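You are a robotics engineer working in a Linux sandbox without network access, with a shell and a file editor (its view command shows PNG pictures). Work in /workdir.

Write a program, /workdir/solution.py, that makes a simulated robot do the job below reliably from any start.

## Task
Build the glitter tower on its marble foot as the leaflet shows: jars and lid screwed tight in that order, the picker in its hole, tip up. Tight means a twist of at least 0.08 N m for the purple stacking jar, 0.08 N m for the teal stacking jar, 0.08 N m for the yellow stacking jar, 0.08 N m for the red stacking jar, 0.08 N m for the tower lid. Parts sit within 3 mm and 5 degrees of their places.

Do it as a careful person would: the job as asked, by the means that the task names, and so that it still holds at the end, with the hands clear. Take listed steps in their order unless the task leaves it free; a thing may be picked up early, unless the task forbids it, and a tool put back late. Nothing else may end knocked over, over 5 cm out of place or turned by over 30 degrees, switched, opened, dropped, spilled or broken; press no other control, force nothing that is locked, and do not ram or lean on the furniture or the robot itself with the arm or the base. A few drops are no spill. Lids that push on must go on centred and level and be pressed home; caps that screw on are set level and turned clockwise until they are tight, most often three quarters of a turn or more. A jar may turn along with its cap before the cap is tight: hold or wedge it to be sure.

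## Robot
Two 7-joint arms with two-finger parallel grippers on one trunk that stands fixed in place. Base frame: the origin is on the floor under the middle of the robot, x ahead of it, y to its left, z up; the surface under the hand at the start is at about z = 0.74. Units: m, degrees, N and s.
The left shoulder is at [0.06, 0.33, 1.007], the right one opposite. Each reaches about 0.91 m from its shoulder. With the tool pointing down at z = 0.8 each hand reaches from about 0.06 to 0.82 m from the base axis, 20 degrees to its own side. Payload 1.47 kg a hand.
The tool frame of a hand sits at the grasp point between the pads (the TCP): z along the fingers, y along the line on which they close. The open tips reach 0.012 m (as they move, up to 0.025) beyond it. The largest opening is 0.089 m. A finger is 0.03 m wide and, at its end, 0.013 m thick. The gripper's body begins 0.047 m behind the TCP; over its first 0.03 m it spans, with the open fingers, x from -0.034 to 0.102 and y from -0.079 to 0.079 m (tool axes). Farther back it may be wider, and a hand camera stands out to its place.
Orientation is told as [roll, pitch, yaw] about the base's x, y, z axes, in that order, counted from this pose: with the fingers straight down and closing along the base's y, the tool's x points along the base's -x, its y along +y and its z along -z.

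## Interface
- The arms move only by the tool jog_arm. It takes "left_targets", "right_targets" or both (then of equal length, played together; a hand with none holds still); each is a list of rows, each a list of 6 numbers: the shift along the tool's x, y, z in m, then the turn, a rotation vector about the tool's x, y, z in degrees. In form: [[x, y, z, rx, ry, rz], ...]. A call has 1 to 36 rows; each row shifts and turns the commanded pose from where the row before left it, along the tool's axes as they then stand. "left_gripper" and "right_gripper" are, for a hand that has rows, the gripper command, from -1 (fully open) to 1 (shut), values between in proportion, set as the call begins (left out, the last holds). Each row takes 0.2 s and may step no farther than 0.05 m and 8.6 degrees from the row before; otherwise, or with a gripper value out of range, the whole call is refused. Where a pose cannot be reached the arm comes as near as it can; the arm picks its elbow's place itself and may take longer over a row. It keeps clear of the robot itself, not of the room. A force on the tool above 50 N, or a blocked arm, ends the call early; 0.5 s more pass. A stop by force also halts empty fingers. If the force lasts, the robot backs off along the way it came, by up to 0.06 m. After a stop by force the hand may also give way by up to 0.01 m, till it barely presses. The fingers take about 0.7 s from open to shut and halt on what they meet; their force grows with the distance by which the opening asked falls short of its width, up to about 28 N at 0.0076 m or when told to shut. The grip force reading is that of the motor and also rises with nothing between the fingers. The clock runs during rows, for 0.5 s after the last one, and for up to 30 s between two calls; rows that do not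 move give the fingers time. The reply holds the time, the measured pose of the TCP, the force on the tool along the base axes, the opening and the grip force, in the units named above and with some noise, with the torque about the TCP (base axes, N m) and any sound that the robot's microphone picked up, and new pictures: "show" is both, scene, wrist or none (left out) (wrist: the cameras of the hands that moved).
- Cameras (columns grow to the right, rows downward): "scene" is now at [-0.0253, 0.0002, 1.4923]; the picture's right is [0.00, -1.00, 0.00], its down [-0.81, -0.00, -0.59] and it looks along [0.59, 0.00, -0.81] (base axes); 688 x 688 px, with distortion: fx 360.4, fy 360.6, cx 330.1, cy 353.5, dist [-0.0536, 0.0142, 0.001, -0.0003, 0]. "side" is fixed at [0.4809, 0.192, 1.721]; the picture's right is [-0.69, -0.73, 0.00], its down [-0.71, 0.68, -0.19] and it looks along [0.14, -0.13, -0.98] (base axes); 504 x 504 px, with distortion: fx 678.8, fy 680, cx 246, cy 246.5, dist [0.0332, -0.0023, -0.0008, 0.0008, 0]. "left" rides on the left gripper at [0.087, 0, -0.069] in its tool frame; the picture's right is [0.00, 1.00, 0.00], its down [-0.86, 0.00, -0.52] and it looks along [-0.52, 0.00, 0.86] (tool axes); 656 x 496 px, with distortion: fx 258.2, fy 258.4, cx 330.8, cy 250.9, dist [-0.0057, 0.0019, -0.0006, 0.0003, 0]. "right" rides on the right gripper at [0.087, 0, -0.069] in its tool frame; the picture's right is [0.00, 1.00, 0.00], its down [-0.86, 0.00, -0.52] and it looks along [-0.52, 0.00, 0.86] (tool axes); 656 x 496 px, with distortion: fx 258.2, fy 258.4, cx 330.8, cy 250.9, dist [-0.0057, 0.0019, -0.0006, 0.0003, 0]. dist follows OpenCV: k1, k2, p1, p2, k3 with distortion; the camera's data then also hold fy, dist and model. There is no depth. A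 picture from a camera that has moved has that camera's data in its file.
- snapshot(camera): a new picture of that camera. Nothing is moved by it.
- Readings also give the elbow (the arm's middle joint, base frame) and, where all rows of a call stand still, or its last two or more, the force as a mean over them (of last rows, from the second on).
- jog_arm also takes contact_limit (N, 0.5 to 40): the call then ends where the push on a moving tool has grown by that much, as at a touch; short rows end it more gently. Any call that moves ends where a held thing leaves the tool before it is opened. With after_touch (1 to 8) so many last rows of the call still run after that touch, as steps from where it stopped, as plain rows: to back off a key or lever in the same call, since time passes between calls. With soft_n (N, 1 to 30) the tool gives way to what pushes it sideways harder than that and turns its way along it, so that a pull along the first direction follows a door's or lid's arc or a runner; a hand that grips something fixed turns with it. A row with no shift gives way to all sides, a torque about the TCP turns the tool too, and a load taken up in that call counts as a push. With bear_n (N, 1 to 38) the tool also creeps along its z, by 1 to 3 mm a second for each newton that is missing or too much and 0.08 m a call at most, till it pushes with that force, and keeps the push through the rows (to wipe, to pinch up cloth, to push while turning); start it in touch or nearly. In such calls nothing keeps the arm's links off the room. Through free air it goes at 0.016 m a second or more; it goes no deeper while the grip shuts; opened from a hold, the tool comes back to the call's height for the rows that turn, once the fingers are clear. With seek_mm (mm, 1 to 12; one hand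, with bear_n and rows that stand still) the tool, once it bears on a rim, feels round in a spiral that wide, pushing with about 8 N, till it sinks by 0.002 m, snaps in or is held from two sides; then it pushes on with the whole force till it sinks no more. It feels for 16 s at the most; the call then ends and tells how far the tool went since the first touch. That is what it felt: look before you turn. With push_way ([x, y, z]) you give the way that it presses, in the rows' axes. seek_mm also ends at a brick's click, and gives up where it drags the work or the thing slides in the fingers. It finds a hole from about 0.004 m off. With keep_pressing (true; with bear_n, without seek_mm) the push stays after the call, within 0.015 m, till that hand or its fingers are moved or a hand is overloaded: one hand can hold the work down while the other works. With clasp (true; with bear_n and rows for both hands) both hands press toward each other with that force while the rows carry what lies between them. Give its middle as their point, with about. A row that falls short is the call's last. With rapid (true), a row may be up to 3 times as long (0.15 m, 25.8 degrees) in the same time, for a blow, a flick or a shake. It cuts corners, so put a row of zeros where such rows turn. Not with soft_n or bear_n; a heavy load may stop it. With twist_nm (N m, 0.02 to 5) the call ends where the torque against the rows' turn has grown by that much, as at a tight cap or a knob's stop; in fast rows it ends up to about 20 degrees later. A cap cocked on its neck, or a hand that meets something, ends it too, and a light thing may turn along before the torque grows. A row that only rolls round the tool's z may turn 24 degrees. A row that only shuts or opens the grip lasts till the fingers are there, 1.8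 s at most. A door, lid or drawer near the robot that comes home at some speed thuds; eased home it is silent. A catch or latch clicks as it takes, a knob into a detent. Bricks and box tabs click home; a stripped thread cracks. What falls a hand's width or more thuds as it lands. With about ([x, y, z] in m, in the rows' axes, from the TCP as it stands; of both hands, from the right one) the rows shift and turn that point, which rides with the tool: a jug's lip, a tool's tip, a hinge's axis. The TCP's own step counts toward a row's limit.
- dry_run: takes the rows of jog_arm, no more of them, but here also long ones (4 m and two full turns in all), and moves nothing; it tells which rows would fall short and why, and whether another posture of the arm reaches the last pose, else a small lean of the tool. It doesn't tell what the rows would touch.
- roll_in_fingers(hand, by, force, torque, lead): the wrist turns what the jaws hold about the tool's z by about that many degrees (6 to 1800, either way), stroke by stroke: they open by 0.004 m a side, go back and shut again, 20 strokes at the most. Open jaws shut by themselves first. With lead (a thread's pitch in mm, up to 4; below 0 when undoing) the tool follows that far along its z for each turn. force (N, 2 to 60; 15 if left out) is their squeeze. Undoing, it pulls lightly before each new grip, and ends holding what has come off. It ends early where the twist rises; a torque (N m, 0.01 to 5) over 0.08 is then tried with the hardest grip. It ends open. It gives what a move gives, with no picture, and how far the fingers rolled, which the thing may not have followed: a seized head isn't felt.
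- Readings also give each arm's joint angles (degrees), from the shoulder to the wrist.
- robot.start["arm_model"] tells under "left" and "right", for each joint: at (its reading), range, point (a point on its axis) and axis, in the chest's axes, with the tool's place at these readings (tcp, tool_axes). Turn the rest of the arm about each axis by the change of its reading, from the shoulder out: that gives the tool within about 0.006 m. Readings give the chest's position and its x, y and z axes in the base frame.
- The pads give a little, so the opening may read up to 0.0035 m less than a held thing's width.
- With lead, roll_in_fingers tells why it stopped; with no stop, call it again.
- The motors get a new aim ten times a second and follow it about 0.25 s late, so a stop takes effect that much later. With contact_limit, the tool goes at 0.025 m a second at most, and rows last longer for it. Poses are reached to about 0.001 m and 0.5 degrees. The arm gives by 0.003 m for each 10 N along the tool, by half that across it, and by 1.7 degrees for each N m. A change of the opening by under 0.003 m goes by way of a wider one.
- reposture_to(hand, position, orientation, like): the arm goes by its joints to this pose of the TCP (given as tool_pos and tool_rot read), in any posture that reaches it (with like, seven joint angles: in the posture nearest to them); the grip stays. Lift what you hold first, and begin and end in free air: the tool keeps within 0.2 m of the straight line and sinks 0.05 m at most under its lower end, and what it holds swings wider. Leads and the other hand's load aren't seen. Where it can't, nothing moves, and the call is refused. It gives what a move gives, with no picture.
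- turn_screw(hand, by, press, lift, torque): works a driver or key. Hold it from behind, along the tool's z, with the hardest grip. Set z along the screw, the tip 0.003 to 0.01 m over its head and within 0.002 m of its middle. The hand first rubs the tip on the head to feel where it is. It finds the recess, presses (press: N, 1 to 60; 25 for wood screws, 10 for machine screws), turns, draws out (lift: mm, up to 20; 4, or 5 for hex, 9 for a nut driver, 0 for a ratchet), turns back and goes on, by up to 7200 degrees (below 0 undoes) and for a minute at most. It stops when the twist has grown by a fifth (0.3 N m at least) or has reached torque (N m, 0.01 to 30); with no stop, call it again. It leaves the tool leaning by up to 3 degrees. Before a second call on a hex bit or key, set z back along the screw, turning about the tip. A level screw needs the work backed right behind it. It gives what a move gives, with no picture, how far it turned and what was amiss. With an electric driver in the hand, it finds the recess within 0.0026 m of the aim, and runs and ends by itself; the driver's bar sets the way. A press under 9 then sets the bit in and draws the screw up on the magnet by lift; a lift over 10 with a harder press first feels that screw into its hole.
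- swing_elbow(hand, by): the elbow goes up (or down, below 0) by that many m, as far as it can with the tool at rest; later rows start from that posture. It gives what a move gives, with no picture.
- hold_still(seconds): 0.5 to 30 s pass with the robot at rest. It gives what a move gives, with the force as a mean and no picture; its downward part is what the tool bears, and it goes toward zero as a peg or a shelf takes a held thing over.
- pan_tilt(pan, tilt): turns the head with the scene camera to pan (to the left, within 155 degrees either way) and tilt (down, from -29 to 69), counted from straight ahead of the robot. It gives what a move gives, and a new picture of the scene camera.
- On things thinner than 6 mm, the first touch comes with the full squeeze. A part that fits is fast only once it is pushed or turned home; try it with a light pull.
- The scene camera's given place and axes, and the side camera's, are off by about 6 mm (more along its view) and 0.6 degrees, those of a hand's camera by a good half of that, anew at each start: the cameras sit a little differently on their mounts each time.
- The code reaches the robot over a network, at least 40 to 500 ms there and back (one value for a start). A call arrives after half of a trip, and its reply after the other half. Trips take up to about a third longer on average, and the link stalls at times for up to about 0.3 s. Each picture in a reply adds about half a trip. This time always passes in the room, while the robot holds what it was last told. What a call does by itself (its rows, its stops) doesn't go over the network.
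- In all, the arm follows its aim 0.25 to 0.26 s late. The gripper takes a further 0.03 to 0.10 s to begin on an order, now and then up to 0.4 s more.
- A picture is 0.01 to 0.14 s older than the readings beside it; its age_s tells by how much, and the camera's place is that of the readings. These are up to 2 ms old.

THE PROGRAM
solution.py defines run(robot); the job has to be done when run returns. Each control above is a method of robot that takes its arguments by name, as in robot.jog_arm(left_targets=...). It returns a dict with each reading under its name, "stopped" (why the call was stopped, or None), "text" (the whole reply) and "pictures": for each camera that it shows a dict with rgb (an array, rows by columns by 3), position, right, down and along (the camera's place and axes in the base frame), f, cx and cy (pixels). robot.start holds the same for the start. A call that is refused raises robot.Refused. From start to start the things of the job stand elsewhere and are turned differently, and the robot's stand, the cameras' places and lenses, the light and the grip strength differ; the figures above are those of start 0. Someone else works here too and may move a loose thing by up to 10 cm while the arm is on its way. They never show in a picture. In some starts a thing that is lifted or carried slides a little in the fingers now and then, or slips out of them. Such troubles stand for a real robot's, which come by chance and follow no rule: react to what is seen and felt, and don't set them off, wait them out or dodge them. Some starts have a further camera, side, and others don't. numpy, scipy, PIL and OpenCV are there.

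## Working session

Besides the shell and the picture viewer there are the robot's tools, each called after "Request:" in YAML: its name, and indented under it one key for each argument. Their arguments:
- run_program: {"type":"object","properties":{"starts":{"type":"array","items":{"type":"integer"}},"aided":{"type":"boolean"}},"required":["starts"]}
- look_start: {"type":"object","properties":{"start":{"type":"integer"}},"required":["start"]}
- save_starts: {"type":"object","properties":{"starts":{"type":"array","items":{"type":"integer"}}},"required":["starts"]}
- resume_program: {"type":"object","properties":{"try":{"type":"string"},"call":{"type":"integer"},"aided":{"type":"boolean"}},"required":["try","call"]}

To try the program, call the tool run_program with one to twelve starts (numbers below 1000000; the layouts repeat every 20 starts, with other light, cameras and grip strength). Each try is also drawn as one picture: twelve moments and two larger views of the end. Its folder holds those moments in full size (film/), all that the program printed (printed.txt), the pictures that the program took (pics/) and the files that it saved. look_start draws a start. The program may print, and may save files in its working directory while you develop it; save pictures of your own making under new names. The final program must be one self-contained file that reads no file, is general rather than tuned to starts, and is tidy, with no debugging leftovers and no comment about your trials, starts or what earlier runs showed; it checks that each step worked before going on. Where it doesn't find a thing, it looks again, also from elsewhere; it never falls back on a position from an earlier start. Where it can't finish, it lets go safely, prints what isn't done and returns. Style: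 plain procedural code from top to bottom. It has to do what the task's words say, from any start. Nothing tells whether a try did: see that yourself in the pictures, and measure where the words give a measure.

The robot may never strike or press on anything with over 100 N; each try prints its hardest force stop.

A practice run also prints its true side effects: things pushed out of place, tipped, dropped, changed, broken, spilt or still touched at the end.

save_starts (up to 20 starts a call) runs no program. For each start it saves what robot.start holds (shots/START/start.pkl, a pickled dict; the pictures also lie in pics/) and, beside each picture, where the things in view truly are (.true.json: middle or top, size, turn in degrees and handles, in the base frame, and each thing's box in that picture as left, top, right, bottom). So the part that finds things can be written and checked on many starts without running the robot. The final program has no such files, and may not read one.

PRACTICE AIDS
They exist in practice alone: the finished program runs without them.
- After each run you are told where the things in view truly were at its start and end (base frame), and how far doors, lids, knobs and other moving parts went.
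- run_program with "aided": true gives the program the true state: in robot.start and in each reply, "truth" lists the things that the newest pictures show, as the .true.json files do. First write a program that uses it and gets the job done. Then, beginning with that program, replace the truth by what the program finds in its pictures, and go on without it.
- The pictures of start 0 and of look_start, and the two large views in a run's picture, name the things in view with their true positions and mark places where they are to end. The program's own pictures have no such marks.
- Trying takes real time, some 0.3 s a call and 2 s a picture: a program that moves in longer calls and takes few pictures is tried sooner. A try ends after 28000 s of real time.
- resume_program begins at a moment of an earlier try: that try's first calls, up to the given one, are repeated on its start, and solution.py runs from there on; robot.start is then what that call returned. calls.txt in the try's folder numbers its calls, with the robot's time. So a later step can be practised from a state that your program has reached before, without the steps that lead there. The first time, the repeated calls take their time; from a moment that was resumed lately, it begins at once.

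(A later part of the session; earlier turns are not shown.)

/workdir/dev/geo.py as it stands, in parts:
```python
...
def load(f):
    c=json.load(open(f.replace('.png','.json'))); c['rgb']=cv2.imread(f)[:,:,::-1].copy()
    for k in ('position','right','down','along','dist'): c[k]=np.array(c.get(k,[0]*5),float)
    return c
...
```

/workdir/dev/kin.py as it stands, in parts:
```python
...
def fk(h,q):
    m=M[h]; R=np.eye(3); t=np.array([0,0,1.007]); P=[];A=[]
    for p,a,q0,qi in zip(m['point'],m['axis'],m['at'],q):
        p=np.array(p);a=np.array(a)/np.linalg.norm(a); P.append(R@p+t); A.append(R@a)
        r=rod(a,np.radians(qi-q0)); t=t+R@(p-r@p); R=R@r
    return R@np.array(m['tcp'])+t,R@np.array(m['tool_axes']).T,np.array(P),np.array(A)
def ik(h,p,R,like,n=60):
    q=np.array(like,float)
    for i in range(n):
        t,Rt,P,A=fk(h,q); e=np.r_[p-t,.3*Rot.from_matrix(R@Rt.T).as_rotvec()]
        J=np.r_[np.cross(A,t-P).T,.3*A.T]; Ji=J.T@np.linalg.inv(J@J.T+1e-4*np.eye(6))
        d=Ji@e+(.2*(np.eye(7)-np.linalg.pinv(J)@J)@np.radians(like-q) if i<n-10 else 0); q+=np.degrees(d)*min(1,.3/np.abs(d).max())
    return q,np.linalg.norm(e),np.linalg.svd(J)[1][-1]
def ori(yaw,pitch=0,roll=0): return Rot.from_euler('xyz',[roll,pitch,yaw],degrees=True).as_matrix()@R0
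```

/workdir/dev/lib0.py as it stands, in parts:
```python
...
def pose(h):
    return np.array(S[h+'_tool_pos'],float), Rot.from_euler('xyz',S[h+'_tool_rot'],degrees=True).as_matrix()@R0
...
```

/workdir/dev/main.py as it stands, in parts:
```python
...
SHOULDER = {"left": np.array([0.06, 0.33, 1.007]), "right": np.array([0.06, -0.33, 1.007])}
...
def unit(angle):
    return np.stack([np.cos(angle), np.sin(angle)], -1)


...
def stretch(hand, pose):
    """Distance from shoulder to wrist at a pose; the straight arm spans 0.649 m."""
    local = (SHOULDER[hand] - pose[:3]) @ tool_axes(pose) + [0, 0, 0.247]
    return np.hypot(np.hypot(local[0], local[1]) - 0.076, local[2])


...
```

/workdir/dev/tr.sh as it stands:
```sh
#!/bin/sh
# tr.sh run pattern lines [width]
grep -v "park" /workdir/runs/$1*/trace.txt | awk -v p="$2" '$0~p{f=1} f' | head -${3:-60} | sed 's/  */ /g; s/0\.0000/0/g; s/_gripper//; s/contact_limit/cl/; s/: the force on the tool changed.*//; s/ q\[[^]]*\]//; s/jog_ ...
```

View /workdir/v/a.png

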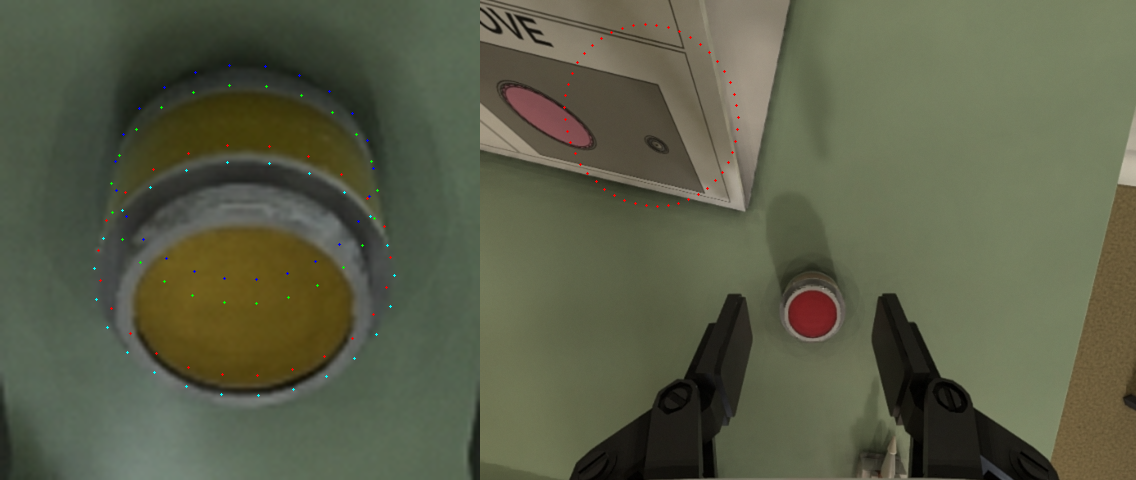

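```bash
cd /workdir && cat dev/kin.py | head -50; python3 - <<'E'
import pickle
s=pickle.load(open('/workdir/shots/0/start.pkl','rb'))
print(s['arm_model']['left']['range'])
E
```

```text
import pickle,numpy as np
from scipy.spatial.transform import Rotation as Rot
M=pickle.load(open('/workdir/shots/0/start.pkl','rb'))['arm_model']
R0=np.diag([-1.,1.,-1.])
def rod(a,t):
    K=np.array([[0,-a[2],a[1]],[a[2],0,-a[0]],[-a[1],a[0],0]]); return np.eye(3)+np.sin(t)*K+(1-np.cos(t))*K@K
def fk(h,q):
    m=M[h]; R=np.eye(3); t=np.array([0,0,1.007]); P=[];A=[]
    for p,a,q0,qi in zip(m['point'],m['axis'],m['at'],q):
        p=np.array(p);a=np.array(a)/np.linalg.norm(a); P.append(R@p+t); A.append(R@a)
        r=rod(a,np.radians(qi-q0)); t=t+R@(p-r@p); R=R@r
    return R@np.array(m['tcp'])+t,R@np.array(m['tool_axes']).T,np.array(P),np.array(A)
def ik(h,p,R,like,n=60):
    q=np.array(like,float)
    for i in range(n):
        t,Rt,P,A=fk(h,q); e=np.r_[p-t,.3*Rot.from_matrix(R@Rt.T).as_rotvec()]
        J=np.r_[np.cross(A,t-P).T,.3*A.T]; Ji=J.T@np.linalg.inv(J@J.T+1e-4*np.eye(6))
        d=Ji@e+(.2*(np.eye(7)-np.linalg.pinv(J)@J)@np.radians(like-q) if i<n-10 else 0); q+=np.degrees(d)*min(1,.3/np.abs(d).max())
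    return q,np.linalg.norm(e),np.linalg.svd(J)[1][-1]
def ori(yaw,pitch=0,roll=0): return Rot.from_euler('xyz',[roll,pitch,yaw],degrees=True).as_matrix()@R0
[[-175.0, 175.0], [-116.0, 118.0], [-175.0, 175.0], [-3.0, 181.0], [-175.0, 175.0], [-95.0, 178.0], [-175.0, 175.0]]
```

```bash
cd /workdir/dev && python3 - <<'E'
from kin import *
import main as m
for d in (0.45,0.55,0.68):
  for pitch,roll in ((70,0),(70,40),(70,-40),(-20,0),(-20,90),(-20,150)):
    xy=m.SHOULDER['left'][:2]+d*m.unit(np.radians(-25)); pose=np.array([*xy,.765,0,pitch,-25+175+roll])
    q,e,s=ik('left',pose[:3],ori(pose[5],pitch),[25,15,0,110,0,65-pitch*np.cos(np.radians(roll)),roll],120)
    print(d,pitch,roll,np.round(q),'%.4f %.3f'%(e,s),'stretch %.3f'%m.stretch('left',pose), np.round(fk('left',q)[2][5],3))
E
```

```text
0.45 70 0 [ 20.  58.  -0. 149.  -9. -96.  -4.] 0.0000 0.125 stretch 0.257 [0.242 0.264 0.778]
0.45 70 40 [ 65.  56.  -8. 139.  64. -70.  17.] 0.0000 0.102 stretch 0.271 [0.211 0.117 0.781]
0.45 70 -40 [-79.  87.  56. 147. -36.  -3. -82.] 0.0000 0.095 stretch 0.296 [0.317 0.336 0.839]
0.45 -20 0 [ 25.  29.   1. 112.  -2.  59.  -3.] 0.0000 0.121 stretch 0.463 [0.477 0.13  1.023]
0.45 -20 90 [ 11.  20.   7. 128.  28.  39.  55.] 0.0000 0.115 stretch 0.389 [0.436 0.209 1.012]
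0.45 -20 150 [-15.  18.  38. 145.  21.   5. 119.] 0.0000 0.054 stretch 0.312 [0.351 0.21  0.984]
0.55 70 0 [ 21.  56.   0. 133.  -9. -79.  -2.] 0.0000 0.133 stretch 0.351 [0.334 0.224 0.778]
0.55 70 40 [ 60.  59. -12. 120.  63. -60.   3.] 0.0000 0.089 stretch 0.359 [0.304 0.057 0.778]
0.55 70 -40 [-62.  91.  63. 130. -28.  -1. -81.] 0.0000 0.107 stretch 0.382 [0.407 0.294 0.838]
0.55 -20 0 [25. 46.  0. 83. -2. 72. -3.] 0.0000 0.090 stretch 0.563 [0.567 0.087 1.023]
0.55 -20 90 [ 10.  35.  10. 105.  19.  46.  64.] 0.0000 0.112 stretch 0.488 [0.526 0.178 1.008]
0.55 -20 150 [  3.  28.  20. 124.  14.  14. 127.] 0.0000 0.083 stretch 0.411 [0.442 0.177 0.981]
0.68 70 0 [ 20.  62.   2. 107.  -9. -59.   0.] 0.0000 0.120 stretch 0.473 [0.453 0.172 0.778]
0.68 70 40 [ 90.  93. -65. 106.  31.  -9.  66.] 0.0000 0.092 stretch 0.478 [0.425 0.069 0.821]
0.68 70 -40 [-41.  93.  69. 102. -11.   7. -89.] 0.0000 0.120 stretch 0.500 [0.525 0.235 0.848]
0.68 -20 0 [ 26.  87.  -1.   7.  -0. 103.  -5.] 0.0356 0.002 stretch 0.693 [0.639 0.052 1.022]
0.68 -20 90 [13. 61. 10. 59. 12. 65. 73.] 0.0000 0.059 stretch 0.617 [0.645 0.134 1.004]
0.68 -20 150 [ 13.  47.  12.  90.   9.  28. 133.] 0.0000 0.102 stretch 0.540 [0.562 0.13  0.979]
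```

```bash
cd /workdir && for s in 6 7 8 9 10; do echo "== $s"; sh dev/tr.sh 020_start$s "> insert_picker" 40 150 | grep "find_hole\|cl'\|TRUE gem\|feel_in" | sed 's/^ [0-9.]* #[0-9]* //; s/ r\[[^]]*\]//; s/{.*//' | tr '\n' '|'; echo; done; for s in 6 7 8 9 10 1 3 5; do echo -n "$s: "; awk '/> feel_in.*0.0400 0.0020/{f=1} f&&/contact_limit/{n++} /< feel_in/{if(f)printf "%d ",n; f=0;n=0}' runs/020_start$s/trace.txt; done
```

```text
== 6
TRUE gem picker [0.616, 0.112, 0.854] 0 108.0|= find_hole |> feel_in [0.6165 0.1138 0.8540 0 0 289] 0.0090 0.0020 0.8420 0.8180 4|l n31 [0.6168,0.114,0.8269] F[0.9,0.4,0.8] w0.0087 g27.5 |< feel_in True|TRUE gem picker [0.617, 0.113, 0.802] 0 108.0|
== 7
TRUE gem picker [0.7, 0.128, 0.85] 1 1.0|= find_hole |> feel_in [0.6997 0.1293 0.8540 0 0 180] 0.0090 0.0020 0.8420 0.8180 4|l n30 [0.6997,0.1289,0.8476] F[-0.7,0.6,-0.3] w0.0087 g28.1 |l n31 [0.7025,0.1291,0.8489] F[0.0,0.8,1.2] w0.0087 g27.8 |l n30 [0.6978,0.1289,0.8318] F[0.1,-0.7,0.7] w0.0087 g27.8 |< feel_in True|TRUE gem picker [0.699, 0.129, 0.802] 0 1.0|
== 8
TRUE gem picker [0.495, 0.118, 0.846] 0 119.0|= find_hole |> feel_in [0.4964 0.1184 0.8540 0 0 299] 0.0090 0.0020 0.8420 0.8180 4|l n31 [0.4972,0.1178,0.8348] F[0.2,0.1,0.5] w0.0088 g28.5 |< feel_in True|TRUE gem picker [0.497, 0.118, 0.802] 0 119.0|
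== 9
TRUE gem picker [0.63, 0.057, 0.85] 0 -19.0|= find_hole |> feel_in [0.6307 0.0545 0.8540 0 0 520] 0.0090 0.0020 0.8420 0.8180 4|l n31 [0.6307,0.0547,0.8296] F[0.8,0.7,0.0] w0.009 g27.2 |< feel_in True|TRUE gem picker [0.631, 0.055, 0.802] 0 -19.0|
== 10
TRUE gem picker [0.708, 0.105, 0.85] 0 -56.0|= find_hole |> feel_in [0.7068 0.1055 0.8540 0 0 483] 0.0090 0.0020 0.8420 0.8180 4|l n30 [0.707,0.1061,0.8317] F[-0.1,-0.5,0.6] w0.0088 g27.8 |< feel_in True|TRUE gem picker [0.707, 0.107, 0.802] 0 -56.0|
6: 1 7: 3 8: 1 9: 1 10: 3 1: 1 3: 7 1 5: 1 
```

```bash
cd /workdir && awk '/> set_on black/{n++} n==2' runs/020_start3/trace.txt | head -42 | grep "TRUE\|fit_foot\|contact_limit\|feel_in\|offset" | sed 's/  */ /g; s/ q\[[^]]*\]//; s/ T\[[^]]*\]//; s/{.con.*//; s/jog_ //' | cut -c1-150; grep "TRUE marble" runs/020_start3/trace.txt | cut -c1-100
```

```text
 132.3 #73 TRUE black stacking jar [0.574, 0.013, 0.828] 0 -82.0
 132.3 #73 = offset_in_hand {..} black [0.0003 -0.0000 0.0365] -> [-0.0001 0.0004 0.0365]
 132.3 #73 = fit_foot {..} [0.5640 0.0240 2] 0.0090 -> [0.5592 0.0312 2]
 134.4 #75 TRUE black stacking jar [0.547, 0.046, 0.83] 0 -81.0
 134.4 #75 = offset_in_hand {..} black [0.0003 -0.0000 0.0365] -> [-0.0000 0.0010 0.0365]
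 134.4 #75 = fit_foot {..} [0.5640 0.0280 2] 0.0090 -> [0.5602 0.0293 2]
 137.1 #77 TRUE black stacking jar [0.549, 0.045, 0.784] 0 -81.0
 137.1 #77 = fit_foot {..} [0.5602 0.0293 5] -> [0.5605 0.0288 5]
 137.1 #77 > feel_in [0.5484 0.0459 0.8035 0.0000 0.0000 150] 0.0400 0.0020 0.7925 0.7845 6
 138.4 #79 l n16 [0.5487,0.046,0.7988] r[-0.1,0.1,150.0] F[0.1,1.0,-0.5] w0.0394 g20.8 
 142.7 #82 l n16 [0.551,0.0445,0.7987] r[0.0,0.1,150.0] F[0.7,-0.6,1.1] w0.0394 g20.7 
 147.1 #85 l n16 [0.5472,0.0468,0.7986] r[0.0,0.1,150.0] F[-0.3,0.1,0.7] w0.0394 g20.6 
 151.3 #88 l n16 [0.5481,0.0435,0.7987] r[0.0,0.0,149.5] F[-0.2,0.1,0.4] w0.0394 g20.6 
 155.7 #91 l n16 [0.55,0.0477,0.7987] r[0.0,0.1,150.0] F[1.3,0.8,-0.4] w0.0394 g20.2 
  16.2 #6      TRUE marble foot [0.56, 0.03, 0.751] 0 128.0
```

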